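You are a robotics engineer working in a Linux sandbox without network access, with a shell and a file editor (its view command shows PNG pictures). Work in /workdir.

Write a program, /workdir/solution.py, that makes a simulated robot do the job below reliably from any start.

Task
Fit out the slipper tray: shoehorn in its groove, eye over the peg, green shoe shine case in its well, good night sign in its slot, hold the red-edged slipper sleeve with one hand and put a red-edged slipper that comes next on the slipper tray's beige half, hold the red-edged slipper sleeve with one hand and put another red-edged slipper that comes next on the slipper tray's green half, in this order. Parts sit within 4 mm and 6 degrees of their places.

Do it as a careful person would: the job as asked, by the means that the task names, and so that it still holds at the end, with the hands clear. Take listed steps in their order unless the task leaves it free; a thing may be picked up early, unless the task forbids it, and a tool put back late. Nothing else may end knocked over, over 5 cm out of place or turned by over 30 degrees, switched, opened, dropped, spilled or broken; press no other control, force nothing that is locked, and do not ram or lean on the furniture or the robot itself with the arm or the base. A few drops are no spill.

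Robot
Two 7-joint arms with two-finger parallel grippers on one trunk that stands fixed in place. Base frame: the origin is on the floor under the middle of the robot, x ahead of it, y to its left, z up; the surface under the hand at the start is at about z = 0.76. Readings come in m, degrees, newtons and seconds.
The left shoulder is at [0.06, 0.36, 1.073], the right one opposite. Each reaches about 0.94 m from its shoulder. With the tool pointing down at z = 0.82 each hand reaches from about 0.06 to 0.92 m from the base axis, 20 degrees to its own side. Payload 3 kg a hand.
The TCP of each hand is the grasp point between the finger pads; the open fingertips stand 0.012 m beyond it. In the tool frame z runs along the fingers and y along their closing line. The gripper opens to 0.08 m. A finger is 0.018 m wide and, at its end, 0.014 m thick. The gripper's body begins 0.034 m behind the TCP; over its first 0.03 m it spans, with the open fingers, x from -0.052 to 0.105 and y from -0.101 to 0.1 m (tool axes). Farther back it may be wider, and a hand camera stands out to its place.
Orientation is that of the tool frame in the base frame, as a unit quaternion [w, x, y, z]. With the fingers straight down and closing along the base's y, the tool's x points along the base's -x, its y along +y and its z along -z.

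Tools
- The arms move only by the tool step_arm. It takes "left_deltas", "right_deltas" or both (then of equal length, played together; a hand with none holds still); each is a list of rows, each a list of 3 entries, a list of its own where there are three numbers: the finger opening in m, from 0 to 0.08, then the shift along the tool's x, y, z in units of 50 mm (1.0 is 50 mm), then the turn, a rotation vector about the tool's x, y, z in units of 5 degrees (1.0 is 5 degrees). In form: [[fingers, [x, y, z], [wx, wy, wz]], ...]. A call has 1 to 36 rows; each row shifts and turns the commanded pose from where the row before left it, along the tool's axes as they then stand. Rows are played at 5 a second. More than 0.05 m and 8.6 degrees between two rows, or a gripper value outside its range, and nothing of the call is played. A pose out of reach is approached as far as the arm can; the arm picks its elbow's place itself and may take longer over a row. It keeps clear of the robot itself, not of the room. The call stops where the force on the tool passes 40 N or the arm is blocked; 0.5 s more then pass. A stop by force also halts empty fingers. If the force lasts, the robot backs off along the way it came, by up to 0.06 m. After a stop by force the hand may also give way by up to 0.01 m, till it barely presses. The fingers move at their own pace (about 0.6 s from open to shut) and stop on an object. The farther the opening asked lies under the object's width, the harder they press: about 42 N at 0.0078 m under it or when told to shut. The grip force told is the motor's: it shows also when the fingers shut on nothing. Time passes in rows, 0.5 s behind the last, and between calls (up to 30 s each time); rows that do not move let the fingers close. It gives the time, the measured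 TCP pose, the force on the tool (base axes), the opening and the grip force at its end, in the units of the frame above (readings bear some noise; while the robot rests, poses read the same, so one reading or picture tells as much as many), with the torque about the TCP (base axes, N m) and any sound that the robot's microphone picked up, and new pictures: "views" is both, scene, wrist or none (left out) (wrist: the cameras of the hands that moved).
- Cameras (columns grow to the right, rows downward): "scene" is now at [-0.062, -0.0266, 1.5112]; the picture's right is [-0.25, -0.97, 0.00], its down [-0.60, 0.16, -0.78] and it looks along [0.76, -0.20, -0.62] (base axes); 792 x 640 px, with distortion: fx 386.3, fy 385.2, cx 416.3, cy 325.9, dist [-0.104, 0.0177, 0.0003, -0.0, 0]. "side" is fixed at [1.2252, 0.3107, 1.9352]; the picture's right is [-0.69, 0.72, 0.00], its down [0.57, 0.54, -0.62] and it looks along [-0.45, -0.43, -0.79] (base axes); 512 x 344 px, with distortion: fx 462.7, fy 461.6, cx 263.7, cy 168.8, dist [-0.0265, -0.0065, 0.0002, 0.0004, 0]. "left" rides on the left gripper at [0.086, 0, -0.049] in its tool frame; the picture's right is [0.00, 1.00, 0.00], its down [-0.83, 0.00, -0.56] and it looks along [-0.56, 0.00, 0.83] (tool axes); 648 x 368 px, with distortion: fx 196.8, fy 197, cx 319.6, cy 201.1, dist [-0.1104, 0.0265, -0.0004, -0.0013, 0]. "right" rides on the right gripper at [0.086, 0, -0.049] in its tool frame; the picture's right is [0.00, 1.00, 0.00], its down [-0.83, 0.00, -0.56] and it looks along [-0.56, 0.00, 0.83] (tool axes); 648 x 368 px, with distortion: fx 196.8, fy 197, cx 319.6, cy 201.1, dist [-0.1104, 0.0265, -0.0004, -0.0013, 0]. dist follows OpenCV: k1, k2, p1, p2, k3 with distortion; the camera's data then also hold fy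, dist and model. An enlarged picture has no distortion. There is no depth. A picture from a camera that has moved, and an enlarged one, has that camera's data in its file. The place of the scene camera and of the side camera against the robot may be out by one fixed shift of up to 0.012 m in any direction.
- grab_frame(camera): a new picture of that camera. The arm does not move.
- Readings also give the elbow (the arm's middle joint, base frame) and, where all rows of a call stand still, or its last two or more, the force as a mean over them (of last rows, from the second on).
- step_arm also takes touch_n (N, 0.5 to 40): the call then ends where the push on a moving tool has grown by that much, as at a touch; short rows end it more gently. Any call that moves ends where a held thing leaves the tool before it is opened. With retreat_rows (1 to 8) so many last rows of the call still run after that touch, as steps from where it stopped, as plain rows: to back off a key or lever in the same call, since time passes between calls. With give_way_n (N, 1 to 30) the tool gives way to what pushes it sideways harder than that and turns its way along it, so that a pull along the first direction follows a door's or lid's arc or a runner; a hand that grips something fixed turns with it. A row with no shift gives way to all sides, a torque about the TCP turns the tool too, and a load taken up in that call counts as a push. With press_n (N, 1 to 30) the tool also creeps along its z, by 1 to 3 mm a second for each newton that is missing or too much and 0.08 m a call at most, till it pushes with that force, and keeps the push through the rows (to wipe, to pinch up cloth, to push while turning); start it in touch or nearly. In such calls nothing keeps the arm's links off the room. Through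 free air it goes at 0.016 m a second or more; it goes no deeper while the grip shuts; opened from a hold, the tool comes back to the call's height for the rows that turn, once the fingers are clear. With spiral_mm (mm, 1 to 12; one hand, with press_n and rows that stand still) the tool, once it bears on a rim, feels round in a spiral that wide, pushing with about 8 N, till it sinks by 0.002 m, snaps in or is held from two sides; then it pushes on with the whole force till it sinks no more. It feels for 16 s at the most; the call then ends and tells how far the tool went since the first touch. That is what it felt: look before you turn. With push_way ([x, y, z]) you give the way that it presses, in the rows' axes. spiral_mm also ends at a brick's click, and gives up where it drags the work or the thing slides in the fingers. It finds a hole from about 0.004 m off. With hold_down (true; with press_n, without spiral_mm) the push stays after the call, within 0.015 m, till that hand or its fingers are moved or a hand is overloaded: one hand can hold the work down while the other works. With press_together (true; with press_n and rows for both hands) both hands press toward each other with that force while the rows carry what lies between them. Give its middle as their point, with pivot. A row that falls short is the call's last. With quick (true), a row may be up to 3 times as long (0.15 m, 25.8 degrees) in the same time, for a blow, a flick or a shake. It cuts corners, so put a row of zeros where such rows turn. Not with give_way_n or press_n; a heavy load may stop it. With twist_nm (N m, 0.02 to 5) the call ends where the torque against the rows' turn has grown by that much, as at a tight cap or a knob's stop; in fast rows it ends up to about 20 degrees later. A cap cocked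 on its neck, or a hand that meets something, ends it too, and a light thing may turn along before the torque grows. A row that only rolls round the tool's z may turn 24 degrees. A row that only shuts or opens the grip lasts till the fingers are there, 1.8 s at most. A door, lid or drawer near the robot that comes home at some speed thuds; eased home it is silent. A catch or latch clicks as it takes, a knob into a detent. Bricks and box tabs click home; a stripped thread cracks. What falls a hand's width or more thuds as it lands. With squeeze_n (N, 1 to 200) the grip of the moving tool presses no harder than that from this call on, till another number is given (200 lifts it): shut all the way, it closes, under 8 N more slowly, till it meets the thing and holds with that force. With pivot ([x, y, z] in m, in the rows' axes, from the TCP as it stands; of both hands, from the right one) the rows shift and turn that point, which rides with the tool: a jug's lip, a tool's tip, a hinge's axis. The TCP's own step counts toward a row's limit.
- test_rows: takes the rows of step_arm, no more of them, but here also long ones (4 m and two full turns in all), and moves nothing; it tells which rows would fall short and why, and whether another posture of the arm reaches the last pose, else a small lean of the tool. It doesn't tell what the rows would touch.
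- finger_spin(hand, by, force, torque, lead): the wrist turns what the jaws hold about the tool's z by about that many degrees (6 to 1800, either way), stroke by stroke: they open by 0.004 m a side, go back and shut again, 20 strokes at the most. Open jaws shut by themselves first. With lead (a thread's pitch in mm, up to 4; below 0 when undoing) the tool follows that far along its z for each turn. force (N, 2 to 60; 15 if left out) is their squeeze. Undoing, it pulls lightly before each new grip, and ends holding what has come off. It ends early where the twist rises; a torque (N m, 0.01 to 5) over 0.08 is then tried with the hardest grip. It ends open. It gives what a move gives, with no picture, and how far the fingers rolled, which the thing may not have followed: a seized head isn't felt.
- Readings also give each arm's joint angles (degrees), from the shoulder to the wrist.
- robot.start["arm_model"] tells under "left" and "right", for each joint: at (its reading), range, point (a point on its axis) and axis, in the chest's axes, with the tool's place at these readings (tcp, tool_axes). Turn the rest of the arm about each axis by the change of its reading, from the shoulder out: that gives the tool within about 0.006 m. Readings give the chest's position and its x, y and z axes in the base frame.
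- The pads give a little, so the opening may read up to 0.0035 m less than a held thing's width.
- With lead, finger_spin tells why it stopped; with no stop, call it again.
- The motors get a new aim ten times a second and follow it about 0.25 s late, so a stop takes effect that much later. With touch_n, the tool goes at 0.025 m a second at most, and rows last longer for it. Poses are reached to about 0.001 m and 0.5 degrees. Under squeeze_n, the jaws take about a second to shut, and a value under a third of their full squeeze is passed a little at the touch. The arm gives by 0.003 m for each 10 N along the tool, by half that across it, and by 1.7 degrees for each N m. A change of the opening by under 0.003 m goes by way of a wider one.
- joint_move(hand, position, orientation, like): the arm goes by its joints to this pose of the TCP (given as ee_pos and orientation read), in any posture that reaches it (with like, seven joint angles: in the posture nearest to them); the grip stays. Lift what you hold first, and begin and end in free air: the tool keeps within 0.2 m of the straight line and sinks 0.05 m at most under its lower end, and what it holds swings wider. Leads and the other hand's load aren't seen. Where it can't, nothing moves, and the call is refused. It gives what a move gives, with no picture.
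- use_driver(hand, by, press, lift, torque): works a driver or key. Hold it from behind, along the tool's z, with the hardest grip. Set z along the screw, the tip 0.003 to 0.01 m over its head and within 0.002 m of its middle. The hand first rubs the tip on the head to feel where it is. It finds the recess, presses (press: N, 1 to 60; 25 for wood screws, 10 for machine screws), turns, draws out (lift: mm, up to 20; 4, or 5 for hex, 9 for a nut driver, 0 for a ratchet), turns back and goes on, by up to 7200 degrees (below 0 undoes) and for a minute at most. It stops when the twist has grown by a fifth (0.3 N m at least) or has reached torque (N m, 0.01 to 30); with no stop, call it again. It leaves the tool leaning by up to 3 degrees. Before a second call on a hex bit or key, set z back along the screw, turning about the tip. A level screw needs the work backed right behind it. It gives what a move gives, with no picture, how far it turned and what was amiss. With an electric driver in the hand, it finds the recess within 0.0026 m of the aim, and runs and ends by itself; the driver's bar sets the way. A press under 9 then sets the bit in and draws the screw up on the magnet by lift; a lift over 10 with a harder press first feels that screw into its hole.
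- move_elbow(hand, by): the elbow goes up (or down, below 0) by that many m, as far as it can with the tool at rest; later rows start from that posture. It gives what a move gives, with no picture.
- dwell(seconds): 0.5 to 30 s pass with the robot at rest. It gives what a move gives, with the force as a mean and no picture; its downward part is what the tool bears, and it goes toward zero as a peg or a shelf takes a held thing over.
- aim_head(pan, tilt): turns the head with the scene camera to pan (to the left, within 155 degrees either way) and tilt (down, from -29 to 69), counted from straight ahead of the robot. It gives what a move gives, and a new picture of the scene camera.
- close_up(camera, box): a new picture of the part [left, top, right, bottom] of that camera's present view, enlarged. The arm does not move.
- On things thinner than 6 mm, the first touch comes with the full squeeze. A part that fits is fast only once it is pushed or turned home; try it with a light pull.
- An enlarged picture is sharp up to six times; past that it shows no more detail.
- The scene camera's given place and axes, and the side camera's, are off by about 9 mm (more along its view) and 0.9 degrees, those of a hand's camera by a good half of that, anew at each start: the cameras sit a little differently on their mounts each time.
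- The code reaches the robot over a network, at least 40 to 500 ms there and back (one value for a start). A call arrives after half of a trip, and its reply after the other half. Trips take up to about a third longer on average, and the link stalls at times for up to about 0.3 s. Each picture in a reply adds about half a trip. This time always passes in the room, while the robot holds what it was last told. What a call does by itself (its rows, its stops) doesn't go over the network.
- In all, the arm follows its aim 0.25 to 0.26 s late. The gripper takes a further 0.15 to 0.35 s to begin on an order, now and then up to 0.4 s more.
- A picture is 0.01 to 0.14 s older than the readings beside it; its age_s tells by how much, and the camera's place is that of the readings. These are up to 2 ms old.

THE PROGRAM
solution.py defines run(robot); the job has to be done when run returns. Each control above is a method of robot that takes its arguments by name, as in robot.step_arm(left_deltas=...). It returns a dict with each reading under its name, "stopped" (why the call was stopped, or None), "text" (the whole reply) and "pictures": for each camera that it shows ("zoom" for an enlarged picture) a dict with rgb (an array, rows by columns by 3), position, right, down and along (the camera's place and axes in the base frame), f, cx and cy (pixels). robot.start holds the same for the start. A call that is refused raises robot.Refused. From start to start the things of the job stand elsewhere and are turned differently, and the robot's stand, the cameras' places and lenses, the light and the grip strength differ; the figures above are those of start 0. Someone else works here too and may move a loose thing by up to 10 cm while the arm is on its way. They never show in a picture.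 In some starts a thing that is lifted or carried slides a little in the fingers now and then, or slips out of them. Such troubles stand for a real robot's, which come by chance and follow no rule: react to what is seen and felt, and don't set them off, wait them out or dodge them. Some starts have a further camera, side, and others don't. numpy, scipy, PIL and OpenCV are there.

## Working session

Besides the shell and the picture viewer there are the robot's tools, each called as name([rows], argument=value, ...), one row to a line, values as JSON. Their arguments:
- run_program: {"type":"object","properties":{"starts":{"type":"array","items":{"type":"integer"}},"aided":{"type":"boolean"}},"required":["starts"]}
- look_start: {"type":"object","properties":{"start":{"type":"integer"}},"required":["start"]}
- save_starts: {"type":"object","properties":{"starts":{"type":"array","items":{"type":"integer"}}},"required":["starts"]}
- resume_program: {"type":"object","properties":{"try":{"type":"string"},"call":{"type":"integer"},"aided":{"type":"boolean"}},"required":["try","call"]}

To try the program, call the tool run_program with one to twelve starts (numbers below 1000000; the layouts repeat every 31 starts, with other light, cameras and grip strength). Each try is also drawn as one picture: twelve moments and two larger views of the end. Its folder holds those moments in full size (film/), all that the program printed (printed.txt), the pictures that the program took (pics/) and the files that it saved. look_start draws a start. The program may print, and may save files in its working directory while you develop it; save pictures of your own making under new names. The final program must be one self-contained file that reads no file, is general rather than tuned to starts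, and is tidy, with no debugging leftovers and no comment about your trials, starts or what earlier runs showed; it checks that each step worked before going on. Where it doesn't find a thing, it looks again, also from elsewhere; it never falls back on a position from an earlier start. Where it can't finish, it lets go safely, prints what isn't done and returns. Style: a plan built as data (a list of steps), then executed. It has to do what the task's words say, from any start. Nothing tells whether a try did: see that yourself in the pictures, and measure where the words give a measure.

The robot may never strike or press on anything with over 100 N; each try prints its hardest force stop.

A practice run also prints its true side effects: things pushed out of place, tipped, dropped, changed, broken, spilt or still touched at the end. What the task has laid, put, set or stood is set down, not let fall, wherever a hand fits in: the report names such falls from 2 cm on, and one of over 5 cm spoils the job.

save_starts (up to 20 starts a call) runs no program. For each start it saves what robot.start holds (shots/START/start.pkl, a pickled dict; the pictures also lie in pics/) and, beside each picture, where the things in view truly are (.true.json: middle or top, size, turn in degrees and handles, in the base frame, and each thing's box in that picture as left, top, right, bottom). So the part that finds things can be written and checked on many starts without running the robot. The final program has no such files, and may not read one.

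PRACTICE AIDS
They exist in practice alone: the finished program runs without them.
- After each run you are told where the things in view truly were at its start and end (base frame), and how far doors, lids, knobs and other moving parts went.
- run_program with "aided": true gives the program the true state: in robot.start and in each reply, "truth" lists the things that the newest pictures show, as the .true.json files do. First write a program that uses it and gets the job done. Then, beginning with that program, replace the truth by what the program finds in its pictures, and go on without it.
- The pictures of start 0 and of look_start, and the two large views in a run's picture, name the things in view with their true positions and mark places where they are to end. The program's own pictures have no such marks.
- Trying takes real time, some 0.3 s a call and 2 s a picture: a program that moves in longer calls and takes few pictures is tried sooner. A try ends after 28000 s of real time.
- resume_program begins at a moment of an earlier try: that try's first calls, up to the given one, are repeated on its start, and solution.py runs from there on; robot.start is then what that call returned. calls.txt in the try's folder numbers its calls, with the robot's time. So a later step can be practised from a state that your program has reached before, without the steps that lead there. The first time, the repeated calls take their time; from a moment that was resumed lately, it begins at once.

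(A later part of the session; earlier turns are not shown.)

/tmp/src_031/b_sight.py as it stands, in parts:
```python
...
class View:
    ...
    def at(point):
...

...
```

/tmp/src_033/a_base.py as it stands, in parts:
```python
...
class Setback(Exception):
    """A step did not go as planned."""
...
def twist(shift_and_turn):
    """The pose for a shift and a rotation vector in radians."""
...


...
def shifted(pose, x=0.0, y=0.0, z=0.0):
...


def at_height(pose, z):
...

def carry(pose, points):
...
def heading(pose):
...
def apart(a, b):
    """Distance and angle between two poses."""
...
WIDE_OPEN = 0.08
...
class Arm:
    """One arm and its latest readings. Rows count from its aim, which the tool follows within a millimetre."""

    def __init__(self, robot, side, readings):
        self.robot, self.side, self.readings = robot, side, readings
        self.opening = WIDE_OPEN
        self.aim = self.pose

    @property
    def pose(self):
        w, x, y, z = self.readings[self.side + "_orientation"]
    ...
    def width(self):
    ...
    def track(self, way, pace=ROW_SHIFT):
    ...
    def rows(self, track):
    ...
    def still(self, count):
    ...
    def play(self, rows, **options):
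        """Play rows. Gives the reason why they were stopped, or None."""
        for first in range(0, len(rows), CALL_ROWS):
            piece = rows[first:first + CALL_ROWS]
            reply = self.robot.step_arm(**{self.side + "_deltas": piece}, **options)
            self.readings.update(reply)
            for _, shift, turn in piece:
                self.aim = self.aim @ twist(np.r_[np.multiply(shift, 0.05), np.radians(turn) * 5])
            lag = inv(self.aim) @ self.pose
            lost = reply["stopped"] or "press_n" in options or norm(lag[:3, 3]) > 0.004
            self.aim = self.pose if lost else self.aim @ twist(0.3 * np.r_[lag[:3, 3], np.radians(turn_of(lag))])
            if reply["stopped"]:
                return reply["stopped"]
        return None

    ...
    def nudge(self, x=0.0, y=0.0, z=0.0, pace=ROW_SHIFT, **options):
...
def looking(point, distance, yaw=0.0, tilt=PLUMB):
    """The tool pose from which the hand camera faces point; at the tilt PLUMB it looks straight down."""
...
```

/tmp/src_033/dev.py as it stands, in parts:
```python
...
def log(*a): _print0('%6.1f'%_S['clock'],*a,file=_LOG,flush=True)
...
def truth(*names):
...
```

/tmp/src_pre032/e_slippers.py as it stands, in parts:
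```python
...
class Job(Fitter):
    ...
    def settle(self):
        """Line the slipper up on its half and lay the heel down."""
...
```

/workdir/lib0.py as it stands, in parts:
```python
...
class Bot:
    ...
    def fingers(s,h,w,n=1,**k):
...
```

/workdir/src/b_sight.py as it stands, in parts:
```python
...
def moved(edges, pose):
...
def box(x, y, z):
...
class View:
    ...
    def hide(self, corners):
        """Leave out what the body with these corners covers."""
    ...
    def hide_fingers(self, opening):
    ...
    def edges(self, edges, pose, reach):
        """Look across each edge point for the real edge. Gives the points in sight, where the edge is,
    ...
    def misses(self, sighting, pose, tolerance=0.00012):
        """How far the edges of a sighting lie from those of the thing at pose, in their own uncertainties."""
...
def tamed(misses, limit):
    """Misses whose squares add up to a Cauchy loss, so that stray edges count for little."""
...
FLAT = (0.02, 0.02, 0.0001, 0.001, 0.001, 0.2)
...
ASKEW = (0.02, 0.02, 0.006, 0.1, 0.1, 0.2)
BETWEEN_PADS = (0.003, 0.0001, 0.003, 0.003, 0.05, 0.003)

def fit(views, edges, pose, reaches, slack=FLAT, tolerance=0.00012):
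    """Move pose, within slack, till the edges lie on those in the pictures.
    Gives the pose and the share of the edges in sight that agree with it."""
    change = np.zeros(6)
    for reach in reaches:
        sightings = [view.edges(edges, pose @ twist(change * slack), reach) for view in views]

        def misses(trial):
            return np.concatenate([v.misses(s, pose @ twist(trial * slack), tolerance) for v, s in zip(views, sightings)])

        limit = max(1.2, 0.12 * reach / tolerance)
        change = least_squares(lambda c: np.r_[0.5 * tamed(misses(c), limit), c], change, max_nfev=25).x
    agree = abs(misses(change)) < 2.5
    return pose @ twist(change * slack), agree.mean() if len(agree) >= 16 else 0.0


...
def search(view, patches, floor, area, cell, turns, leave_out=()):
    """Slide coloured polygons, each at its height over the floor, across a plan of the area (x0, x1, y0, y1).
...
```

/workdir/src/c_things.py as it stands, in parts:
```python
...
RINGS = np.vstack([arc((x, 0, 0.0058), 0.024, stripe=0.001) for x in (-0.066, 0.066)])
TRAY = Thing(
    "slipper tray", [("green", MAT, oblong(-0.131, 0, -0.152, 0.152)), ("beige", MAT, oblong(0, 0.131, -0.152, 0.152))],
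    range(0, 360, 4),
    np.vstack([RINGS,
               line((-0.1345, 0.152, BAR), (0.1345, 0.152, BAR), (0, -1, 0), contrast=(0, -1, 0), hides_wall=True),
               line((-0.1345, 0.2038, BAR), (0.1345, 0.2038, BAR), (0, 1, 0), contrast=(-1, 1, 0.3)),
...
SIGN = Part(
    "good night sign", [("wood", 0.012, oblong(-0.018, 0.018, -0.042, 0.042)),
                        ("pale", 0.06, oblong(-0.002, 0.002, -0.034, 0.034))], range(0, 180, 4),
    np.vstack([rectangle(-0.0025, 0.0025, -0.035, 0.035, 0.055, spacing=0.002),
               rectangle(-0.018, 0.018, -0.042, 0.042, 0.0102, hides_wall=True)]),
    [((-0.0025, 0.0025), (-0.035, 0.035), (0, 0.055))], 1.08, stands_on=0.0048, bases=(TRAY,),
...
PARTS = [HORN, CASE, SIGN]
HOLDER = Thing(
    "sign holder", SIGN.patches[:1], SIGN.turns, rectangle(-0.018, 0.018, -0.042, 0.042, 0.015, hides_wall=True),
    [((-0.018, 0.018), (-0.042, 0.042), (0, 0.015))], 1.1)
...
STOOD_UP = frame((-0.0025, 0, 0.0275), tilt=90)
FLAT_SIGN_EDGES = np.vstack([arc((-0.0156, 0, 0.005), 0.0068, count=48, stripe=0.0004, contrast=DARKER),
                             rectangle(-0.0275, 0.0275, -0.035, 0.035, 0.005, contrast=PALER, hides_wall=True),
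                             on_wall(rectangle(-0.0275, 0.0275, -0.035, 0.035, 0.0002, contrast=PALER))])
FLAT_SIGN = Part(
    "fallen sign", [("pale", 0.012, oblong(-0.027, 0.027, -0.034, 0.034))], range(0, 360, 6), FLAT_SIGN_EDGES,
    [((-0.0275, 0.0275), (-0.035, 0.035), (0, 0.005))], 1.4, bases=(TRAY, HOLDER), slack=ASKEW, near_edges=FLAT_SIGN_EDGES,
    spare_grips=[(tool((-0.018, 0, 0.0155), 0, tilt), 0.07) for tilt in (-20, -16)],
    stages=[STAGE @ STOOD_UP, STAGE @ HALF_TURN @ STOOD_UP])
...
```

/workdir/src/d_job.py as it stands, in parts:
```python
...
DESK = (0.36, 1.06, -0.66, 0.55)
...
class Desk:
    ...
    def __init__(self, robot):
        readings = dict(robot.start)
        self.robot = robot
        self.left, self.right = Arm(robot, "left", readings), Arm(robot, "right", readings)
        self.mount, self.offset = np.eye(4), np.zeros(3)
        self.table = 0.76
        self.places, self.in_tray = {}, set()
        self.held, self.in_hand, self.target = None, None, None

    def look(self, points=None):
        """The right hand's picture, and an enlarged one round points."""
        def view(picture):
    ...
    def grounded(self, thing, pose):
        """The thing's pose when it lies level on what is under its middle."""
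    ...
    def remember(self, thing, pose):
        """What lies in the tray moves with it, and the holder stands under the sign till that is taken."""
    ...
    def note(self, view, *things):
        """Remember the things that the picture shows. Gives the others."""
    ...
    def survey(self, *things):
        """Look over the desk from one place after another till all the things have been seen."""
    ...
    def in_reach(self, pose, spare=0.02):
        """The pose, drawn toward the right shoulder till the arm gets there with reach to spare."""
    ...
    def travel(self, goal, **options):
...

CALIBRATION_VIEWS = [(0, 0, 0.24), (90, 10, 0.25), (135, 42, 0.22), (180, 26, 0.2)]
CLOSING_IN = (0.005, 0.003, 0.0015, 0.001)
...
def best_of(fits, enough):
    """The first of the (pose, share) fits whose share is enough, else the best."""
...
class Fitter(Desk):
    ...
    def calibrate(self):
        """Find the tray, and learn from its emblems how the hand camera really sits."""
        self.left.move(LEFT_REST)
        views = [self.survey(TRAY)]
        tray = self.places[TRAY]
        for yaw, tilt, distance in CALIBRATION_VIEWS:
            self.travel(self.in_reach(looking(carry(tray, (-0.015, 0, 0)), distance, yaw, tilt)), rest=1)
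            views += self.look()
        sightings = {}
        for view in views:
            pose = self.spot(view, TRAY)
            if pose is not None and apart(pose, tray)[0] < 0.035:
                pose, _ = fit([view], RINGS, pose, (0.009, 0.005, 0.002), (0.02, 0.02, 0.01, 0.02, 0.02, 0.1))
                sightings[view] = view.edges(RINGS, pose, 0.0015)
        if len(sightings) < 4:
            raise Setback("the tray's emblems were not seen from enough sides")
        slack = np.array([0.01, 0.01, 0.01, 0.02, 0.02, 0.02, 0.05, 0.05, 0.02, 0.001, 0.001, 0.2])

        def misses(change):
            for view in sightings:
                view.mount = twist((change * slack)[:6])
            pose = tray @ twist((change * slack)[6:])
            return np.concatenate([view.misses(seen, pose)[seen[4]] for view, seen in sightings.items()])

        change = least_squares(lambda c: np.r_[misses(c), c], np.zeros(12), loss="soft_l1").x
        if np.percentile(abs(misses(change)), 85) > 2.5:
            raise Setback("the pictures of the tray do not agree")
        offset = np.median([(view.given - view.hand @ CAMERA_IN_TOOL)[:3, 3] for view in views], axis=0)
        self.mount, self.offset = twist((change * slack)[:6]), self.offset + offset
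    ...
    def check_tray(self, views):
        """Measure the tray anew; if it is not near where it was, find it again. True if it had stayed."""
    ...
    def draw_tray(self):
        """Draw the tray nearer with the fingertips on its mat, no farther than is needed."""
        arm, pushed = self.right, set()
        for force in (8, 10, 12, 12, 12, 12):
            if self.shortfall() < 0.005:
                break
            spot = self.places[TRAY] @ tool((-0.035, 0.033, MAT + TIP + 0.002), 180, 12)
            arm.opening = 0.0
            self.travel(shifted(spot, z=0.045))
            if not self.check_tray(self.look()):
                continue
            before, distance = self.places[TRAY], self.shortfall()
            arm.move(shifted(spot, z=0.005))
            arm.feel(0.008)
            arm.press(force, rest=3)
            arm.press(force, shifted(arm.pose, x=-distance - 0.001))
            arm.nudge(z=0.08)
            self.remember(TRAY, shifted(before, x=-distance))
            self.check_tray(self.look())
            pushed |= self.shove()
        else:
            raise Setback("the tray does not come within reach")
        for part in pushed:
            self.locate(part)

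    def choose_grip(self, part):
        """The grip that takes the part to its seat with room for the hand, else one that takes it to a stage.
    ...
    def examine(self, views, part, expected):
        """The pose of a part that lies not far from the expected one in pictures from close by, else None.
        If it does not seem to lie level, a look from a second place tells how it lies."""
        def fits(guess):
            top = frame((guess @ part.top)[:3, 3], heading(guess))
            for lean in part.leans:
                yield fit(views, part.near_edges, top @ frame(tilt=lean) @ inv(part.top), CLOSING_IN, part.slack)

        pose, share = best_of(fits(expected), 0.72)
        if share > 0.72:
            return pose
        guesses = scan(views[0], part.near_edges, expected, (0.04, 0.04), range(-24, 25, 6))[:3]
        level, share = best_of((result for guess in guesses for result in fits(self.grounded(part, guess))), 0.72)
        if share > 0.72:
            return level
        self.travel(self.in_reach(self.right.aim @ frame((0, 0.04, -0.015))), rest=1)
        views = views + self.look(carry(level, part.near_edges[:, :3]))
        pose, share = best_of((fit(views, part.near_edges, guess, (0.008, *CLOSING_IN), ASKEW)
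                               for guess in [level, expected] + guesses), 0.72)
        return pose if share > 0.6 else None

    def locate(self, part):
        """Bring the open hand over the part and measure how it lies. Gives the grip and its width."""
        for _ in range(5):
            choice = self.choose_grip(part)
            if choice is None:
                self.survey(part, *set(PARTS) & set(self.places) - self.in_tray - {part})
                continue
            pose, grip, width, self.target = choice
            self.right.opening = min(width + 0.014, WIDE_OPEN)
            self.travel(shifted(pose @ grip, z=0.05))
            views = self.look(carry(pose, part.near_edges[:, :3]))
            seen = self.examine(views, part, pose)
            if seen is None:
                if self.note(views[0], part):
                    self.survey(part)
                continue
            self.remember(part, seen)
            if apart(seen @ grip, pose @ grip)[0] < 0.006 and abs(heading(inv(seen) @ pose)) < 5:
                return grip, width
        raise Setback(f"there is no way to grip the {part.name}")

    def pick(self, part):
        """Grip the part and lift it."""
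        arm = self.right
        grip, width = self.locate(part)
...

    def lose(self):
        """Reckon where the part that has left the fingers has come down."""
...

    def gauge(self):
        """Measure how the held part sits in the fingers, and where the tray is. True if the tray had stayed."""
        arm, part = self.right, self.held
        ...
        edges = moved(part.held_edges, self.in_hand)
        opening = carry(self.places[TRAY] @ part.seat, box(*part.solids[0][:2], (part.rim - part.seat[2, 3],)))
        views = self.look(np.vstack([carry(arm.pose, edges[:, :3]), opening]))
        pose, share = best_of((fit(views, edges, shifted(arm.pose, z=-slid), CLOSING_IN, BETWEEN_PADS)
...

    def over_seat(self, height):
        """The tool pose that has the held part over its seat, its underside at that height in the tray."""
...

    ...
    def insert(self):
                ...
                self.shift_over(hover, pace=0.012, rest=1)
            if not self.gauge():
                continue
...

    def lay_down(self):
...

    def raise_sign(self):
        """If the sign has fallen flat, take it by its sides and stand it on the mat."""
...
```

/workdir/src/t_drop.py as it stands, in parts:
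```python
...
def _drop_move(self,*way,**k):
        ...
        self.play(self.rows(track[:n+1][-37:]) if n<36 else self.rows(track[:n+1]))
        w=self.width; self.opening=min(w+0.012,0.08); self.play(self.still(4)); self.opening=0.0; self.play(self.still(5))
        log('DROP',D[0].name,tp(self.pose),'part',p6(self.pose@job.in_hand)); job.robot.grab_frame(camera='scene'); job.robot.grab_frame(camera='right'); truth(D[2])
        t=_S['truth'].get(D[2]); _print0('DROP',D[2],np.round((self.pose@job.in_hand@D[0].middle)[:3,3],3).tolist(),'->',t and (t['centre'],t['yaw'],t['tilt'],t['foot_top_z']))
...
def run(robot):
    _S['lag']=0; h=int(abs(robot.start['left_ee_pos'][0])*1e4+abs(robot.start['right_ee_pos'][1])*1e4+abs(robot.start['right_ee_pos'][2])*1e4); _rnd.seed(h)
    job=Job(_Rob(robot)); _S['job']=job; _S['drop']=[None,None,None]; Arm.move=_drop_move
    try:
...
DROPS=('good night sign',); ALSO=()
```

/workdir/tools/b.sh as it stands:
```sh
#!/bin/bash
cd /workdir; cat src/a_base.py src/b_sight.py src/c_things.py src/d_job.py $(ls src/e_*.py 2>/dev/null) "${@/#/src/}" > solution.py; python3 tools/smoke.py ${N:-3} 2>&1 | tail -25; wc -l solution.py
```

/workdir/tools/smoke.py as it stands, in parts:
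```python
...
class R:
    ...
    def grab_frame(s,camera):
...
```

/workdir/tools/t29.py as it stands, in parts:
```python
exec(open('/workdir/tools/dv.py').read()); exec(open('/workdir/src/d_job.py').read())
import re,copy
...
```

```bash
cd /workdir; python3 - <<'E'
def sub(f,a,b):
    s=open(f).read(); assert s.count(a)==1,(f,a,s.count(a)); open(f,'w').write(s.replace(a,b))
b='src/b_sight.py'; c='src/c_things.py'; d='src/d_job.py'; e='src/e_slippers.py'
# calibration
sub(d,"CALIBRATION_VIEWS = [(0, 0, 0.24), (90, 10, 0.25), (135, 42, 0.22), (180, 26, 0.2)]",
"""# As (aside from the tray's middle, distance, yaw, tilt).
CALIBRATION_VIEWS = [(0, 0.24, 0, 0), (0, 0.25, 90, 10), (0, 0.22, 135, 42), (0.08, 0.2, 180, 26), (-0.08, 0.2, 180, 26)]""")
sub(d,'''        for yaw, tilt, distance in CALIBRATION_VIEWS:
            self.travel(self.in_reach(looking(carry(tray, (-0.015, 0, 0)), distance, yaw, tilt)), rest=1)''',
'''        for aside, *stand in CALIBRATION_VIEWS:
            self.travel(self.in_reach(looking(carry(tray, (-0.015, aside, 0)), *stand)), rest=1)''')
sub(d,'''            for view in sightings:
                view.mount = twist((change * slack)[:6])
            pose = tray @ twist((change * slack)[6:])
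            return np.concatenate([view.misses(seen, pose)[seen[4]] for view, seen in sightings.items()])

        change = least_squares(lambda c: np.r_[misses(c), c], np.zeros(12), loss="soft_l1").x
        if np.percentile(abs(misses(change)), 85) > 2.5:
            raise Setback("the pictures of the tray do not agree")
''','''            for view in views:
                view.mount = twist((change * slack)[:6])
            pose = tray @ twist((change * slack)[6:])
            return np.concatenate([view.misses(seen, pose) for view, seen in sightings.items()])

        change = least_squares(lambda c: np.r_[misses(c), c], np.zeros(12), loss="soft_l1").x
        for reach in (0.003, 0.0015):
            sightings = {view: view.edges(RINGS, tray @ twist((change * slack)[6:]), reach) for view in views}
            change = least_squares(lambda c: np.r_[tamed(misses(c), 2), c], change).x
        if np.percentile(abs(misses(change)), 90) > 2.5:
            raise Setback("the pictures of the tray do not agree")
''')
sub(d,"arm.nudge(z=0.08)\n","arm.play(arm.rows(arm.track([shifted(arm.aim, z=0.08)])))\n")
sub(b,'''def fit(views, edges, pose, reaches, slack=FLAT, tolerance=0.00012):
    """Move pose, within slack, till the edges lie on those in the pictures.
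    Gives the pose and the share of the edges in sight that agree with it."""''','''def fit(views, edges, pose, reaches, slack=FLAT, tolerance=0.00012, fewest=16):
    """Move pose, within slack, till the edges lie on those in the pictures.
    Gives the pose and the share of the edge points in sight that agree with it, if there are not too few."""''')
sub(b,"len(agree) >= 16","len(agree) >= fewest")
sub(d,"CLOSING_IN, part.slack)","CLOSING_IN, part.slack, fewest=55)")
sub(d,"(0.008, *CLOSING_IN), ASKEW)","(0.008, *CLOSING_IN), ASKEW, fewest=110)")
# gauge split
sub(d,'''    def gauge(self):
        """Measure how the held part sits in the fingers, and where the tray is. True if the tray had stayed."""''',
'''    def gauge(self, opening):
        """Measure how the held part sits in the fingers, and where the tray with that opening is. True if it had stayed."""''')
sub(d,'''        opening = carry(self.places[TRAY] @ part.seat, box(*part.solids[0][:2], (part.rim - part.seat[2, 3],)))
        views = self.look(np.vstack([carry(arm.pose, edges[:, :3]), opening]))''','''        views = self.look(np.vstack([carry(arm.pose, edges[:, :3]), carry(self.places[TRAY], opening)]))''')
sub(d,'''            if not self.gauge():''','''            if not self.gauge(carry(at_height(part.seat, part.rim), box(*part.solids[0][:2], (0,)))):''')
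t='src/t_drop.py'
open(t,'a').write('''
_pl1=Arm.play
def _pl2(self,rows,**k):
    r=_pl1(self,rows,**k); job=_S['job']
    if job.held is FLAT_SIGN: _S['watch']=3
    if _S.get('watch',0)>0:
        _S['watch']-=1; job.robot.grab_frame(camera='right'); truth('good night sign')
        if job.held: log('      think',(self.pose@job.in_hand@FLAT_SIGN.middle)[:3,3]*1e3,'tilt %.1f'%np.degrees(np.arccos(-(self.pose@job.in_hand)[2,0])))
    return r
Arm.play=_pl2
''')
E
W=175 tools/s.sh 034_start16 "DROP" 600 'spot|lag|fit > .* 0\.[0-6]|fit fits .* 0\.[0-5]' | head -22;  W=175 tools/s.sh 034_start2 "DROP" 600 'spot|lag|fit > .* 0\.[0-6]' | head -24; W=175 tools/s.sh 034_start0 "DROP" 600 'spot|lag|fit > .* 0\.[0-6]' | head -18
```

```text
67.7 DROP good night sign [788. -92.1 838.1 179.3 45. 0.1] part [791.6 -92.2 798.6 -0.4 -5. -0.7]
67.7 TRUE {'name': 'good night sign', 'centre': [0.765, -0.094, 0.767], 'yaw': -90.0, 'tilt': 90, 'foot_top_z': [0.765, 0.77]}
67.7 PRINT put the good night sign in its slot: dropped
69.1 #45 move<_drop_move<regroup r 1 [788.6 -92.2 848.8 179.2 45. -0.1] F [-0.4, -0.2, -0.8] w80.1/0.3 g0/28 
72.4 #46 move<_drop_move<travel r 13 [752.5 -80.5 862.1 90.3 25.1 -0. ] F [0.1, -0.1, 0.1] w80.1/0.3 g0/28 
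76.9 #49 move<_drop_move<travel r 13 [748.5 -95.2 831.9 -0.4 -14.9 0.5] F [0.8, -0.4, 0.1] w80.1/79.4 g0/0 
78.5 #52 move<_drop_move<pick r 1 [750.5 -94.6 786.7 -0.4 -15.6 0. ] F [1.0, 0.3, -0.5] w80.1/79.4 g0/0 
79.6 #53 feel<pick<raise_sign r 2 [749.5 -94.9 779.3 -0.4 -15.7 0. ] F [1.0, 0.5, 0.0] w80.1/79.4 g0/0 
81.6 #54 grip<pick<raise_sign r 2 [749.6 -95.1 779.3 -0.4 -15.7 0. ] F [-0.2, 0.4, 0.1] w80.1/68.8 g0/36 
82.8 #55 move<_drop_move<nudge r 3 [748.4 -94.9 795.2 -0.4 -15.6 0. ] F [-0.4, 0.2, 0.1] w80.1/68.8 g0/36 
87.5 #56 move<_drop_move<travel r 19 [720.5 -256.8 821.6 -89.9 73.9 0.3] F [-0.6, 1.1, 0.9] w80.1/68.7 g0/36 
89.5 #57 feel<lay_down<raise_sign r 7 [719.5 -256.6 809. -89.6 73.9 0.5] F [0.5, -0.7, -0.9] w80.1/68.7 g0/36 
91.0 #58 grip<let_go<lay_down r 2 [719.5 -256.5 809. -89.9 73.9 0.3] F [-0.5, -0.9, 0.6] w80.1/77.5 g0/0 
92.3 #59 move<_drop_move<nudge r 3 [719.4 -256.4 848.4 -90.1 73.9 0.1] F [-0.1, -0.3, -0.1] w80.1/77.5 g0/0 
98.2 #61 move<_drop_move<travel r 25 [719.7 -242.9 856.4 89.9 40.1 -0.3] F [0.3, 0.6, 0.2] w80.1/77.5 g0/0 
99.7 #64 move<_drop_move<pick r 1 [719.2 -245.2 839.2 90.2 40.1 0.3] F [0.7, 0.8, 0.6] w80.1/77.5 g0/0 
102.2 #65 feel<pick<fit_part r 9 [718.9 -244.1 804.9 90.4 40. 0.3] F [0.0, 0.3, 0.3] w80.1/77.5 g0/0 
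104.1 #66 grip<pick<fit_part r 2 [718.9 -244.2 805.1 90.4 40. 0.3] F [-0.3, -1.0, -0.2] w80.1/69.8 g0/36 
105.4 #67 move<_drop_move<nudge r 3 [718.4 -245.8 820.2 90.4 40. 0.3] F [0.3, 0.6, -0.2] w80.1/69.8 g0/36 
107.5 #68 move<_drop_move<travel r 14 [802.2 -216.2 839.7 127.7 40.1 0.7] F [-0.8, -0.3, -1.1] w80.1/0.2 g0/28 STOP row 7 the held thing left the tool; the comma 
107.5 PRINT put the good night sign in its slot: the right arm did not arrive: stopped in row 7 the held thing left the tool; the commanded pose is now the measured one
108.3 #69 move<_drop_move<regroup r 1 [801.5 -214.9 848.9 127.7 40. 0.6] F [0.0, 0.1, -0.3] w80.1/0.2 g0/28 
152.4 DROP good night sign [859. -237.7 841.9 182.1 40.1 -0.2] part [859. -237.6 801.5 -0.1 -0.2 2. ]
152.4 TRUE {'name': 'good night sign', 'centre': [0.859, -0.238, 0.792], 'yaw': -87.0, 'tilt': 0, 'foot_top_z': [0.765, 0.82]}
152.4 PRINT put the good night sign in its slot: dropped
153.3 #70 move<_drop_move<regroup r 1 [858.2 -237.1 850.3 182. 40.1 -0.1] F [0.2, -0.5, -0.3] w80.0/0.0 g0/25 
156.5 #71 move<_drop_move<travel r 13 [810.3 -218.7 863.8 90. 25. 0. ] F [-0.1, -0.3, 0.3] w80.0/0.0 g0/26 
163.2 #74 move<_drop_move<travel r 23 [688.5 -71.4 849.8 -81.7 -11.9 -7.8] F [0.1, -0.1, -0.6] w80.0/80.0 g0/0 
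163.2 fit fits #76 share 0.33 change [-7.4 3.3 -1.6 1.7 13.2 1.1] at [692.2 -81.2 779.6 11.1 9.4 -82.8]
163.2 fit fits #76 share 0.24 change [5.2 0.9 -3.6 -8.3 0. -0.4] at [696.1 -96.7 777.2 -6.5 6.6 -90.4]
163.2 fit fits #76 share 0.13 change [0.9 0.7 -1.4 4.4 -6.4 -1. ] at [673.3 -89.2 779.5 -3. -8.6 -108.9]
163.2 fit fits #76 share 0.14 change [5.9 6.9 -6.7 7.8 -2.9 10.5] at [692.3 -102.1 774.2 2.5 -9.1 -97.4]
166.4 #77 move<_drop_move<travel r 3 [730.6 -64.4 857.5 -81.5 -11.9 -7.8] F [0.3, -0.2, 0.0] w80.0/80.0 g0/0 
172.4 #80 move<_drop_move<travel r 12 [659.6 -198.7 1055.7 0.1 21.9 0.4] F [-1.0, 0.2, 0.7] w80.0/80.0 g0/0 
175.3 #82 move<_drop_move<travel r 6 [613. -419.5 1057.2 0.1 24.8 -0.1] F [-0.1, 1.4, -1.1] w80.0/80.0 g0/0 
179.2 #84 move<_drop_move<travel r 11 [568.4 25.1 1048.7 24.8 15. -0.4] F [0.3, 0.6, 0.5] w80.0/80.0 g0/0 
183.3 #86 move<_drop_move<travel r 9 [601.6 -151.2 1052.4 89.9 25.1 -0. ] F [-0.2, 0.3, 1.0] w80.0/80.0 g0/0 
190.2 #88 move<_drop_move<travel r 23 [599.7 65.5 1044.7 -89.9 42. 0.1] F [0.2, 0.1, -0.6] w80.0/80.0 g0/0 
194.4 #90 move<_drop_move<travel r 13 [722.1 -253.9 1027. 0.2 0.1 0.1] F [-0.2, -0.6, -0.6] w80.0/80.0 g0/0 
194.4 PRINT put the good night sign in its slot: the fallen sign is nowhere to be seen
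196.3 #92 move<_drop_move<regroup r 1 [722.1 -254.1 1027.2 0. 0.1 0. ] F [-0.3, -1.3, 0.1] w80.0/80.0 g0/0 
199.5 #93 move<_drop_move<travel r 13 [690. -59. 879. 89.9 25. -0. ] F [0.1, 0.1, 0.4] w80.0/80.0 g0/0 
202.5 #96 move<_drop_move<travel r 3 [695.6 -93.4 872. 101.5 31.3 9.1] F [0.5, 0.6, -0.6] w80.0/80.0 g0/0 
202.5 fit fits #98 share 0.26 change [-2.8 -2.6 -0. 0. 2.3 -7. ] at [694.1 -92.6 780.2 1.8 1.9 -91.2]
202.5 fit fits #98 share 0.28 change [-5.3 -2.7 -0. 0. 4.8 -7.4] at [694.2 -94.9 779.9 0.1 -0.4 -91.6]
202.5 fit fits #98 share 0.30 change [-2.4 -2.6 -0. 0. 2.1 -6.8] at [693.7 -88.3 780.6 5. 6. -90.9]
59.8 DROP good night sign [885.9 -305.8 840.4 177.4 40. -0.2] part [884.9 -305.6 799.3 -0.1 0.1 -2.7]
59.8 TRUE {'name': 'good night sign', 'centre': [0.862, -0.308, 0.767], 'yaw': -95.0, 'tilt': 90, 'foot_top_z': [0.765, 0.77]}
59.8 PRINT put the good night sign in its slot: dropped
62.1 #33 move<_drop_move<regroup r 1 [885.7 -305.9 849.2 177.4 40. -0.2] F [0.5, 0.0, -0.6] w80.1/0.0 g0/0 
65.4 #34 move<_drop_move<travel r 12 [827.9 -282.9 863.6 90. 25. 0. ] F [-0.5, 0.1, 1.1] w80.1/0.0 g0/0 
65.4 fit > #35 share 1.00 change [1.4 1.3 -0.9 -0.2 0.9 0.7] at [861.6 -308.8 765. -0.1 0.9 -5.3]
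70.9 #37 move<_drop_move<travel r 13 [843.2 -307.6 831.6 -5.4 -19.1 -0.1] F [-0.5, -0.4, -1.0] w80.1/80.1 g0/0 
70.9 fit fits #39 share 0.87 change [0.5 0.1 0.1 0. 0.4 -0.2] at [862.1 -308.7 765.2 0. 0.4 -5.5]
73.6 #40 move<_drop_move<pick r 1 [844.5 -308.3 789. -5.4 -19.7 0.1] F [0.3, 0.4, -0.4] w80.1/80.1 g0/0 
74.9 #41 feel<pick<raise_sign r 2 [844.2 -307.5 780.5 -5.4 -19.6 0.1] F [0.1, 0.2, 0.1] w80.1/80.1 g0/0 
76.8 #42 grip<pick<raise_sign r 2 [844.2 -307.5 780.7 -5.4 -19.7 0.1] F [0.4, -0.6, 0.2] w80.1/68.6 g0/33 
78.3 #43 move<_drop_move<nudge r 3 [844.4 -307.5 796.8 -5.4 -19.6 0.1] F [0.1, -0.6, 0.7] w80.1/68.6 g0/33 
83.2 #44 move<_drop_move<travel r 19 [721.5 -406.3 824.1 -89.8 69.8 0.8] F [0.2, 0.1, 0.7] w80.1/68.6 g0/32 
85.6 #45 feel<lay_down<raise_sign r 7 [721.5 -406.2 810.6 -90. 69.9 0.6] F [0.4, 1.1, 0.1] w80.1/68.6 g0/32 
87.3 #46 grip<let_go<lay_down r 2 [721.4 -406.2 810.6 -89.8 69.8 0.8] F [-0.1, 1.0, -0.3] w80.1/77.9 g0/0 
88.8 #47 move<_drop_move<nudge r 3 [721.3 -406.6 850.7 -90. 69.7 0.7] F [-0.9, -0.1, -0.6] w80.1/77.9 g0/0 
95.5 #49 move<_drop_move<travel r 25 [722.6 -393.1 855. 89.6 39.9 0.2] F [0.7, -0.2, -0.8] w80.1/77.9 g0/0 
95.5 fit fits #51 share 0.82 change [0.9 0.1 0.1 -0. -0.4 -0.1] at [721.7 -394.2 765.1 -0.3 -0.3 -90.5]
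```

```bash
cd /workdir; for f in $(grep -l 'held thing left' runs/0[23]*/log.txt); do echo "$f"; grep -B1 -A14 -E ' r [0-9]+ .*STOP.*held thing left' $f | grep -E 'held thing left|#[0-9]+ .* r [0-9]+ \[|fit .*share (0\.[789]|1\.00)' | grep -v PRINT | sed -e 's/ q \[[^]]*\]//' -e 's/  */ /g' -e 's/F \[[^]]*\]//' -e 's/change \[[^]]*\]//' -e 's/<[a-z_<]*//' -e 's/stopped in//' -e 's/the held thing.*/LEFT/' | awk '/LEFT/{print prev; print; c=0; next} /fit/{if(c++<1)print; next} {prev=$0}' | cut -c1-110; done 2>/dev/null | head -60
```

```text
runs/022_start0/log.txt

 99.8 #54 move r 11 [ 756.8 -144.9 822.6 -0.6 12.1 0.1]  w9.6 STOP  row 11 (right hand): LEFT

 99.8 FAIL the right arm did not arrive:  row 11 (right hand): LEFT
runs/022_start11/log.txt

 75.3 #45 move r 9 [ 515.3 -257.4 808.7 171.2 12. 0. ]  w0.0 STOP  row 2 (right hand): LEFT

 75.3 FAIL the right arm did not arrive:  row 2 (right hand): LEFT
runs/024_start13/log.txt

 101.6 #59 move r 3 [588.2 -41. 784. 89.5 -0.1 0.2]  w38.0 STOP  row 3 (right hand): LEFT

>.Setback: the right arm did not arrive:  row 3 (right hand): LEFT
runs/027_start18/log.txt
 178.2 #113 move r 3 [587. -29.4 797.4 88.4 -0.1 -0.2]  w1.8/62.6 
 181.1 #114 move r 9 [ 586. -142.5 853. 88.4 -0.3 0.2]  w1.8/51.2 STOP  row 9 (right hand): LEFT
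 189.3 fit find_heel #119 share 1.00  at [ 583.2 -147.6 763.5 -2.8 2.8 88.5]
runs/028_start14/log.txt
runs/028_start18/log.txt
runs/030_start14/log.txt
runs/031_start31/log.txt
 66.8 #35 move r 3 [ 479. -248.8 797.2 -94.7 24.6 -0.1]  w79.9/21.1 g0/36 
 73.8 #36 move r 36 [ 780.8 -165.5 830.9 129.6 24.6 0.2]  w79.9/0.3 g0/28 STOP  row 31 (right hand): LEFT
runs/031_start44/log.txt
 197.6 #132 move r 13 [ 842.3 -546.9 915.4 88.8 15.8 -0. ]  w1.4/47.0 g37/25 
 199.8 #133 move r 10 [ 851.4 -481.6 822. 88.7 4.4 -1. ]  w1.4/24.2 g36/0 STOP  row 8 (right hand): LEFT
runs/031_start49/log.txt
 61.7 #35 move r 3 [ 558.3 -128. 793. 99.7 25.2 0.1]  w79.9/0.0 g0/17 
 62.8 #36 move r 14 [ 559.4 -128.8 795.2 99.6 25.3 -0. ]  w79.9/0.0 g0/17 STOP  row 1 (right hand): LEFT
 75.2 fit examine #43 share 1.00  at [ 568. -181.5 759.8 -0. -0. -81. ]
runs/031_start52/log.txt
 216.6 #137 move r 3 [ 856. -408.3 782.9 88.5 -0.1 -0.1]  w1.6/79.9 g28/0 
 220.0 #138 grip r 4 [ 855.4 -408. 783.6 88.7 -0.2 0. ]  w1.6/0.6 g29/3 STOP  row 1 (right hand): LEFT
 226.9 fit find_heel #142 share 1.00  at [ 872.9 -405.2 762.9 1.6 -1.8 91.4]
runs/031_start59/log.txt
 265.8 #155 move r 13 [ 836.7 -401.2 916.3 88.1 15.7 -0.3]  w1.7/45.6 g3/26 
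 267.9 #156 move r 10 [ 837. -346.9 839.5 88.1 6.2 0.2]  w1.7/24.6 g4/0 STOP  row 7 (right hand): LEFT
 290.0 fit find_heel #169 share 0.97  at [591.5 182.1 763. 2.4 -2.4 89.3]
runs/032_start47/log.txt

 344.3 #223 move r 21 [ 698.5 -261.6 948.5 88.6 20. 0.4]  w1.9/47.9 g5/0 STOP  row 21 (right hand): LEFT
 352.3 fit > #228 share 0.86  at [ 690.1 -294.1 763.3 5.8 -4.3 107. ]
runs/033_start0/log.txt
 67.6 #35 move r 3 [ 480.2 -249.3 795.5 -94.7 24.7 -0.2]  w80.1/20.6 g0/32 
 70.4 #36 _drop_move r 29 [ 550.1 -229.8 830.4 -41.8 24.8 -0.5]  w80.1/0.1 g0/20 STOP  row 9 (right hand): LEF
 79.5 fit fits #45 share 0.92  at [ 490.5 -189.2 760.4 -0. 0. 104. ]
runs/033_start11/log.txt
 81.0 #53 move r 3 [ 572.2 -349.4 795. 200.8 24.9 0.2]  w80.0/21.3 g0/32 
 83.6 #54 move r 11 [ 705.9 -244.5 830.3 190.6 24.4 0.1]  w80.0/0.0 g0/26 STOP  row 7 (right hand): LEFT
 86.7 fit fits #59 share 0.73  at [ 772.7 -190. 765.8 0. -0. -0.3]
 128.2 #75 move r 3 [ 531.3 -378.5 794.7 198.3 25. -0.1]  w80.0/21.4 g0/33 
 131.0 #76 move r 13 [ 670.9 -271.4 830.3 190.1 24.5 -0. ]  w80.0/0.1 g0/26 STOP  row 7 (right hand): LEFT
 138.4 fit fits #81 share 0.98  at [ 515.5 -257.9 760.2 -0. -0. -9.2]
runs/033_start5/log.txt
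 107.7 #85 move r 3 [535.9 23.8 800.8 93.8 12. 0.1]  w80.0/26.3 g0/0 
 108.8 #86 _drop_move r 13 [536.7 24.2 837.4 93.8 11.9 -0.1]  w80.0/0.0 g0/33 STOP  row 3 (right hand): LEFT
 115.1 fit fits #95 share 0.96  at [535.8 24.1 760.6 -0. -0. -86.1]
runs/034_start16/log.txt
```

```bash
cd /workdir; python3 - <<'E'
def sub(f,a,b):
    s=open(f).read(); assert s.count(a)==1,(f,a,s.count(a)); open(f,'w').write(s.replace(a,b))
def cut(f,a,z,b):
    s=open(f).read(); i=s.index(a); j=s.index(z,i) if z else len(s); open(f,'w').write(s[:i]+b+s[j:])
a_='src/a_base.py'; b='src/b_sight.py'; c='src/c_things.py'; d='src/d_job.py'; e='src/e_slippers.py'
sub(a_,'''    """One arm and its latest readings. Rows count from its aim, which the tool follows within a millimetre."""''',
'''    """One arm and its latest readings. Rows count from its aim, which the tool follows within a millimetre.
    The trail is the way that the tool has come in its last few rows."""''')
sub(a_,'''        self.aim = self.pose

''','''        self.aim = self.pose
        self.trail = [self.aim]

''')
sub(a_,'''            for _, shift, turn in piece:
                self.aim = self.aim @ twist(np.r_[np.multiply(shift, 0.05), np.radians(turn) * 5])
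''','''            aims = []
            for _, shift, turn in piece:
                self.aim = self.aim @ twist(np.r_[np.multiply(shift, 0.05), np.radians(turn) * 5])
                aims.append(self.aim)
            reached = np.argmin([norm(aim - self.pose) for aim in aims])
            self.trail = (self.trail + aims[:reached + 1])[-8:]
''')
sub(d,'''        self.held, self.in_hand, self.target = None, None, None
''','''        self.held, self.in_hand, self.target = None, None, None
        self.leads = []
''')
cut(d,"    def locate(self, part):","    def pick(",'''    def locate(self, part):
        """Bring the open hand over the part and measure how it lies. Gives the grip and its width."""
        for _ in range(5 + len(self.leads)):
            choice, seen = self.choose_grip(part), None
            if choice:
                pose, grip, width, self.target = choice
                self.right.opening = min(width + 0.014, WIDE_OPEN)
                self.travel(shifted(pose @ grip, z=0.05))
                views = self.look(carry(pose, part.near_edges[:, :3]))
                seen = self.examine(views, part, pose)
            if seen is not None:
                self.remember(part, seen)
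                if apart(seen @ grip, pose @ grip)[0] < 0.006 and abs(heading(inv(seen) @ pose)) < 5:
                    self.leads = []
                    return grip, width
            elif self.leads:
                self.settle(part, self.leads.pop(0))
            elif not choice:
                self.survey(part, *set(PARTS) & set(self.places) - self.in_tray - {part})
            elif self.note(views[0], part):
                self.survey(part)
        raise Setback(f"there is no way to grip the {part.name}")

''')
cut(d,"    def lose(self):","    def over_seat(",'''    def settle(self, part, pose):
        """Take it that the part has come down from pose."""
        self.places[part] = self.grounded(part, pose)
        self.in_tray.discard(part)
        if self.places[part][2, 3] > self.table + part.stands_on:
            self.in_tray.add(part)

    def lose(self):
        """The held part has left the fingers somewhere along the hand's trail. Note the places to look at."""
        leads = []
        for rows_back in (3, 5, 1, 7):
            pose = self.right.trail[-rows_back:][0] @ self.in_hand
            if all(np.any(np.greater(apart(pose, lead), (0.04, 24))) for lead in leads):
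                leads.append(pose)
        self.settle(self.held, leads[0])
        self.held, self.leads = None, leads[1:]

    def gauge(self, *also):
        """Measure how the held part sits in the fingers. Gives the pictures, which show the further points too."""
        arm, part = self.right, self.held
        if not arm.holds:
            raise Setback(f"the {part.name} slipped out of the fingers")
        edges = moved(part.held_edges, self.in_hand)
        views = self.look(np.vstack([carry(arm.pose, edges[:, :3]), *also]))
        pose, share = best_of((fit(views, edges, shifted(arm.pose, z=-slid), CLOSING_IN, BETWEEN_PADS)
                               for slid in np.arange(0, 0.026, 0.005)), 0.75)
        if share < 0.5:
            raise Setback(f"the {part.name} cannot be made out in the fingers")
        self.in_hand = inv(arm.pose) @ pose @ self.in_hand
        for view, corners in product(views, part.corners(arm.pose @ self.in_hand)):
            view.hide(corners)
            view.hide_fingers(arm.width)
        return views

''')
sub(d,'''            if not self.gauge(carry(at_height(part.seat, part.rim), box(*part.solids[0][:2], (0,)))):''',
'''            opening = carry(self.places[TRAY] @ at_height(part.seat, part.rim), box(*part.solids[0][:2], (0,)))
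            if not self.check_tray(self.gauge(opening)):''')
cut(d,"    def raise_sign(self):",None,'''    def find_flat_sign(self):
        """Look round the holder and over the tray. Gives the pose of the sign if it lies flat there, else None."""
        self.right.opening = 0.0
        for base in (HOLDER, TRAY):
            self.travel(self.in_reach(looking(self.places[base][:3, 3], 0.18, 90, 25)), rest=1)
            views = self.look()
            for _, guess in search(views[0], FLAT_SIGN.patches, self.table, DESK, FLAT_SIGN.cell, FLAT_SIGN.turns)[:12]:
                pose, share = fit(views, FLAT_SIGN.edges, self.grounded(FLAT_SIGN, guess), (0.008, 0.004, 0.002), ASKEW, 0.0003)
                if share > 0.7:
                    pose, share = fit(self.look(carry(pose, FLAT_SIGN.edges[:, :3]))[1:], FLAT_SIGN.edges, pose, CLOSING_IN, ASKEW)
                    if share > 0.72:
                        return pose
        return None

    def raise_sign(self):
        """If the sign has fallen flat, take it by its sides and stand it on the mat."""
        if FLAT_SIGN in self.places:
            self.places[SIGN] = self.places.pop(FLAT_SIGN)
        pose = None if self.held else self.find_flat_sign()
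        if pose is not None:
            del self.places[SIGN]
            self.places[FLAT_SIGN], self.leads = pose, []
            self.pick(FLAT_SIGN)
        if self.held is FLAT_SIGN:
            self.gauge()
            self.lay_down()
            self.settle(SIGN, self.places.pop(FLAT_SIGN) @ inv(STOOD_UP))
''')
sub(c,"near_edges=FLAT_SIGN_EDGES,\n","near_edges=FLAT_SIGN_EDGES, held_edges=FLAT_SIGN_EDGES,\n")
sub(c,"1.4, bases=(TRAY, HOLDER), slack=ASKEW, near","1.4, bases=(TRAY, HOLDER),\n    slack=ASKEW, near")
t='src/t_drop.py'
sub(t,"        w=self.width; self.opening=min(w+0.012,0.08); self.play(self.still(4)); self.opening=0.0; self.play(self.still(5))\n",
"        w=self.width; tr=self.trail; self.opening=min(w+0.006,0.08); self.play(self.still(4)); self.opening=0.0; self.play(self.still(5)); self.trail=tr; lag=_rnd.randrange(5)\n        if track[n+1:n+1+lag]: self.play(self.rows([self.aim]+track[n+1:n+1+lag]))\n")
sub(t,"_rnd.seed(h)","_rnd.seed(h+SEED)")
sub(t,"DROPS=(","SEED=0; DROPS=(")
sub(t,"job.robot.grab_frame(camera='scene'); job.robot.grab_frame(camera='right');","job.robot.grab_frame(camera='scene');")
E
tools/b.sh dev.py t_all.py; cat src/{a_base,b_sight,c_things,d_job,e_slippers,dev,t_all,t_drop}.py > solution.py
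```

```text
0 2 ['0s The slipper tray is fitted out.', 'clock 0.0']
1 2 ['0s The slipper tray is fitted out.']
2 3 ['0s The slipper tray is fitted out.']
1625 solution.py
```

run_program(starts=[9,2,16,18], aided=true)

```text
start 9: the program ran to its end; ended at 112 s after 77 calls; force stops 0; side effects: none; picture: runs/035_start9/film.png
truly, at the start (base frame, m): shoehorn middle [0.51, -0.294, 0.768], turned 33.0 degrees; shoe shine case middle [0.618, -0.265, 0.773], turned 64.0 degrees; good night sign middle [0.617, -0.157, 0.792], turned -64.0 degrees; red-edged slipper middle [0.59, 0.095, 0.764]; red-edged slipper sleeve middle [0.59, 0.074, 0.769]; slipper tray's beige half top [0.89, -0.324, 0.765], turned -90.0 degrees; red-edged slipper middle [0.59, 0.096, 0.773]; slipper tray's green half top [0.759, -0.324, 0.765], turned -90.0 degrees; sign holder middle [0.617, -0.157, 0.767], turned -64.0 degrees; coaster middle [0.76, 0.145, 0.763], turned -90.0 degrees; sponge middle [0.755, -0.02, 0.776]; coaster middle [0.76, 0.27, 0.763], turned -90.0 degrees; slipper tray middle [0.834, -0.3, 0.775], turned -90.0 degrees; slipper sleeve middle [0.774, -0.659, 0.769]; grey-edged slipper middle [0.776, -0.68, 0.776]
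truly, at the end (base frame, m): shoehorn middle [0.51, -0.294, 0.768], turned 33.0 degrees; shoe shine case middle [0.618, -0.265, 0.773], turned 64.0 degrees; good night sign middle [0.933, -0.326, 0.792], turned 90.0 degrees; red-edged slipper middle [0.59, 0.095, 0.764]; red-edged slipper sleeve middle [0.59, 0.074, 0.769]; slipper tray's beige half top [0.855, -0.325, 0.765], turned -90.0 degrees; red-edged slipper middle [0.59, 0.096, 0.773]; slipper tray's green half top [0.724, -0.323, 0.765], turned -90.0 degrees; slipper tray middle [0.798, -0.3, 0.775], turned -90.0 degrees; night light middle [1.135, -0.36, 0.835], turned -90.0 degrees; water bottle middle [1.1, -0.52, 0.847], turned -110.0 degrees; lid middle [1.1, -0.52, 0.931], turned -110.0 degrees; water bottle middle [1.105, -0.59, 0.847], turned -95.0 degrees; lid middle [1.105, -0.59, 0.931], turned -95.0 degrees; sponge middle [0.755, -0.02, 0.776]; sign holder middle [0.617, -0.157, 0.767], turned -64.0 degrees
DROP good night sign [0.685, -0.194, 0.829] -> ([0.655, -0.21, 0.777], -60.0, 95, [0.768, 0.786])
57s dropped
OK good night sign

start 2: the program ran to its end; ended at 105 s after 76 calls; force stops 0; side effects: none; picture: runs/035_start2/film.png
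truly, at the start (base frame, m): shoehorn middle [0.519, -0.161, 0.768], turned -175.0 degrees; shoe shine case middle [0.628, -0.274, 0.773], turned -114.0 degrees; good night sign middle [0.625, -0.091, 0.792], turned -75.0 degrees; red-edged slipper middle [0.59, 0.146, 0.773]; red-edged slipper sleeve middle [0.59, 0.124, 0.769]; slipper tray's beige half top [0.89, -0.274, 0.765], turned -90.0 degrees; red-edged slipper middle [0.59, 0.145, 0.764]; slipper tray's green half top [0.759, -0.274, 0.765], turned -90.0 degrees; sponge middle [0.755, 0.03, 0.776]; sign holder middle [0.625, -0.091, 0.767], turned -75.0 degrees; coaster middle [0.76, 0.195, 0.763], turned -90.0 degrees; coaster middle [0.76, 0.32, 0.763], turned -90.0 degrees
truly, at the end (base frame, m): shoehorn middle [0.519, -0.161, 0.768], turned -175.0 degrees; shoe shine case middle [0.625, -0.274, 0.773], turned -113.0 degrees; good night sign middle [0.938, -0.275, 0.792], turned -90.0 degrees; red-edged slipper middle [0.59, 0.146, 0.773]; red-edged slipper sleeve middle [0.59, 0.124, 0.769]; slipper tray's beige half top [0.86, -0.274, 0.765], turned -91.0 degrees; red-edged slipper middle [0.59, 0.145, 0.764]; slipper tray's green half top [0.729, -0.273, 0.765], turned -91.0 degrees; slipper tray middle [0.803, -0.25, 0.775], turned -91.0 degrees; night light middle [1.135, -0.31, 0.835], turned -90.0 degrees; water bottle middle [1.1, -0.47, 0.847], turned -110.0 degrees; lid middle [1.1, -0.47, 0.931], turned -110.0 degrees; water bottle middle [1.105, -0.54, 0.847], turned -95.0 degrees; lid middle [1.105, -0.54, 0.931], turned -95.0 degrees; sponge middle [0.755, 0.03, 0.776]; slipper sleeve middle [0.95, -0.629, 0.769]
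DROP good night sign [0.928, -0.276, 0.826] -> ([0.858, -0.232, 0.792], -87.0, 0, [0.765, 0.82])
67s dropped
OK good night sign

start 16: the program ran to its end; ended at 215 s after 125 calls; force stops 0; side effects: none; picture: runs/035_start16/film.png
truly, at the start (base frame, m): shoehorn middle [0.525, -0.149, 0.768], turned -58.0 degrees; shoe shine case middle [0.64, -0.145, 0.773], turned -4.0 degrees; good night sign middle [0.647, 0.009, 0.792], turned -103.0 degrees; red-edged slipper middle [0.59, 0.245, 0.764]; red-edged slipper sleeve middle [0.59, 0.224, 0.769]; slipper tray's beige half top [0.89, -0.174, 0.765], turned -90.0 degrees; red-edged slipper middle [0.59, 0.246, 0.773]; slipper tray's green half top [0.759, -0.174, 0.765], turned -90.0 degrees; sign holder middle [0.647, 0.009, 0.767], turned -103.0 degrees; sponge middle [0.755, 0.13, 0.776]; coaster middle [0.76, 0.295, 0.763], turned -90.0 degrees; slipper tray middle [0.834, -0.15, 0.775], turned -90.0 degrees; coaster middle [0.76, 0.42, 0.763], turned -90.0 degrees
truly, at the end (base frame, m): shoehorn middle [0.525, -0.149, 0.768], turned -58.0 degrees; shoe shine case middle [0.635, -0.145, 0.773], turned -1.0 degrees; good night sign middle [0.758, -0.091, 0.767], turned -92.0 degrees; red-edged slipper middle [0.59, 0.245, 0.764]; red-edged slipper sleeve middle [0.59, 0.224, 0.769]; slipper tray's beige half top [0.852, -0.174, 0.765], turned -91.0 degrees; red-edged slipper middle [0.59, 0.246, 0.773]; slipper tray's green half top [0.721, -0.173, 0.765], turned -91.0 degrees; slipper tray middle [0.796, -0.15, 0.775], turned -91.0 degrees; slipper sleeve middle [0.774, -0.509, 0.769]; sign holder middle [0.635, 0.009, 0.767], turned -93.0 degrees; grey-edged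 slipper middle [0.776, -0.53, 0.776]; grey-edged slipper middle [0.774, -0.531, 0.764]; lid middle [1.1, -0.37, 0.931], turned -110.0 degrees; coaster middle [0.76, 0.42, 0.763], turned -90.0 degrees; lid middle [1.105, -0.44, 0.931], turned -95.0 degrees
DROP good night sign [0.822, -0.113, 0.828] -> ([0.758, -0.091, 0.767], -92.0, 90, [0.765, 0.77])
78s dropped
112s the fallen sign is nowhere to be seen
145s the fallen sign is nowhere to be seen
179s the fallen sign is nowhere to be seen
212s the fallen sign is nowhere to be seen
FAILED good night sign

start 18: the program ran to its end; ended at 112 s after 81 calls; force stops 0; side effects: none; picture: runs/035_start18/film.png
truly, at the start (base frame, m): shoehorn middle [0.556, -0.119, 0.768], turned -171.0 degrees; shoe shine case middle [0.601, -0.33, 0.773], turned 72.0 degrees; good night sign middle [0.638, -0.186, 0.792], turned -106.0 degrees; red-edged slipper middle [0.59, 0.145, 0.764]; red-edged slipper sleeve middle [0.59, 0.124, 0.769]; slipper tray's beige half top [0.89, -0.274, 0.765], turned -90.0 degrees; red-edged slipper middle [0.59, 0.146, 0.773]; slipper tray's green half top [0.759, -0.274, 0.765], turned -90.0 degrees; coaster middle [0.76, 0.195, 0.763], turned -90.0 degrees; coaster middle [0.76, 0.32, 0.763], turned -90.0 degrees; sponge middle [0.755, 0.03, 0.776]; sign holder middle [0.638, -0.186, 0.767], turned -106.0 degrees; wooden tray middle [0.99, 0.165, 0.791], turned -90.0 degrees
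truly, at the end (base frame, m): shoehorn middle [0.556, -0.119, 0.768], turned -171.0 degrees; shoe shine case middle [0.601, -0.33, 0.773], turned 72.0 degrees; good night sign middle [0.937, -0.274, 0.792], turned -91.0 degrees; red-edged slipper middle [0.59, 0.145, 0.764]; red-edged slipper sleeve middle [0.59, 0.124, 0.769]; slipper tray's beige half top [0.859, -0.274, 0.765], turned -91.0 degrees; red-edged slipper middle [0.59, 0.146, 0.773]; slipper tray's green half top [0.728, -0.272, 0.765], turned -91.0 degrees; slipper tray middle [0.803, -0.249, 0.775], turned -91.0 degrees; night light middle [1.135, -0.31, 0.835], turned -90.0 degrees; water bottle middle [1.1, -0.47, 0.847], turned -110.0 degrees; lid middle [1.1, -0.47, 0.931], turned -110.0 degrees; water bottle middle [1.105, -0.54, 0.847], turned -95.0 degrees; lid middle [1.105, -0.54, 0.931], turned -95.0 degrees; sign holder middle [0.634, -0.186, 0.767], turned -101.0 degrees; sponge middle [0.755, 0.03, 0.776]
DROP good night sign [0.743, -0.221, 0.829] -> ([0.743, -0.22, 0.792], -98.0, 0, [0.765, 0.82])
62s dropped
OK good night sign
```

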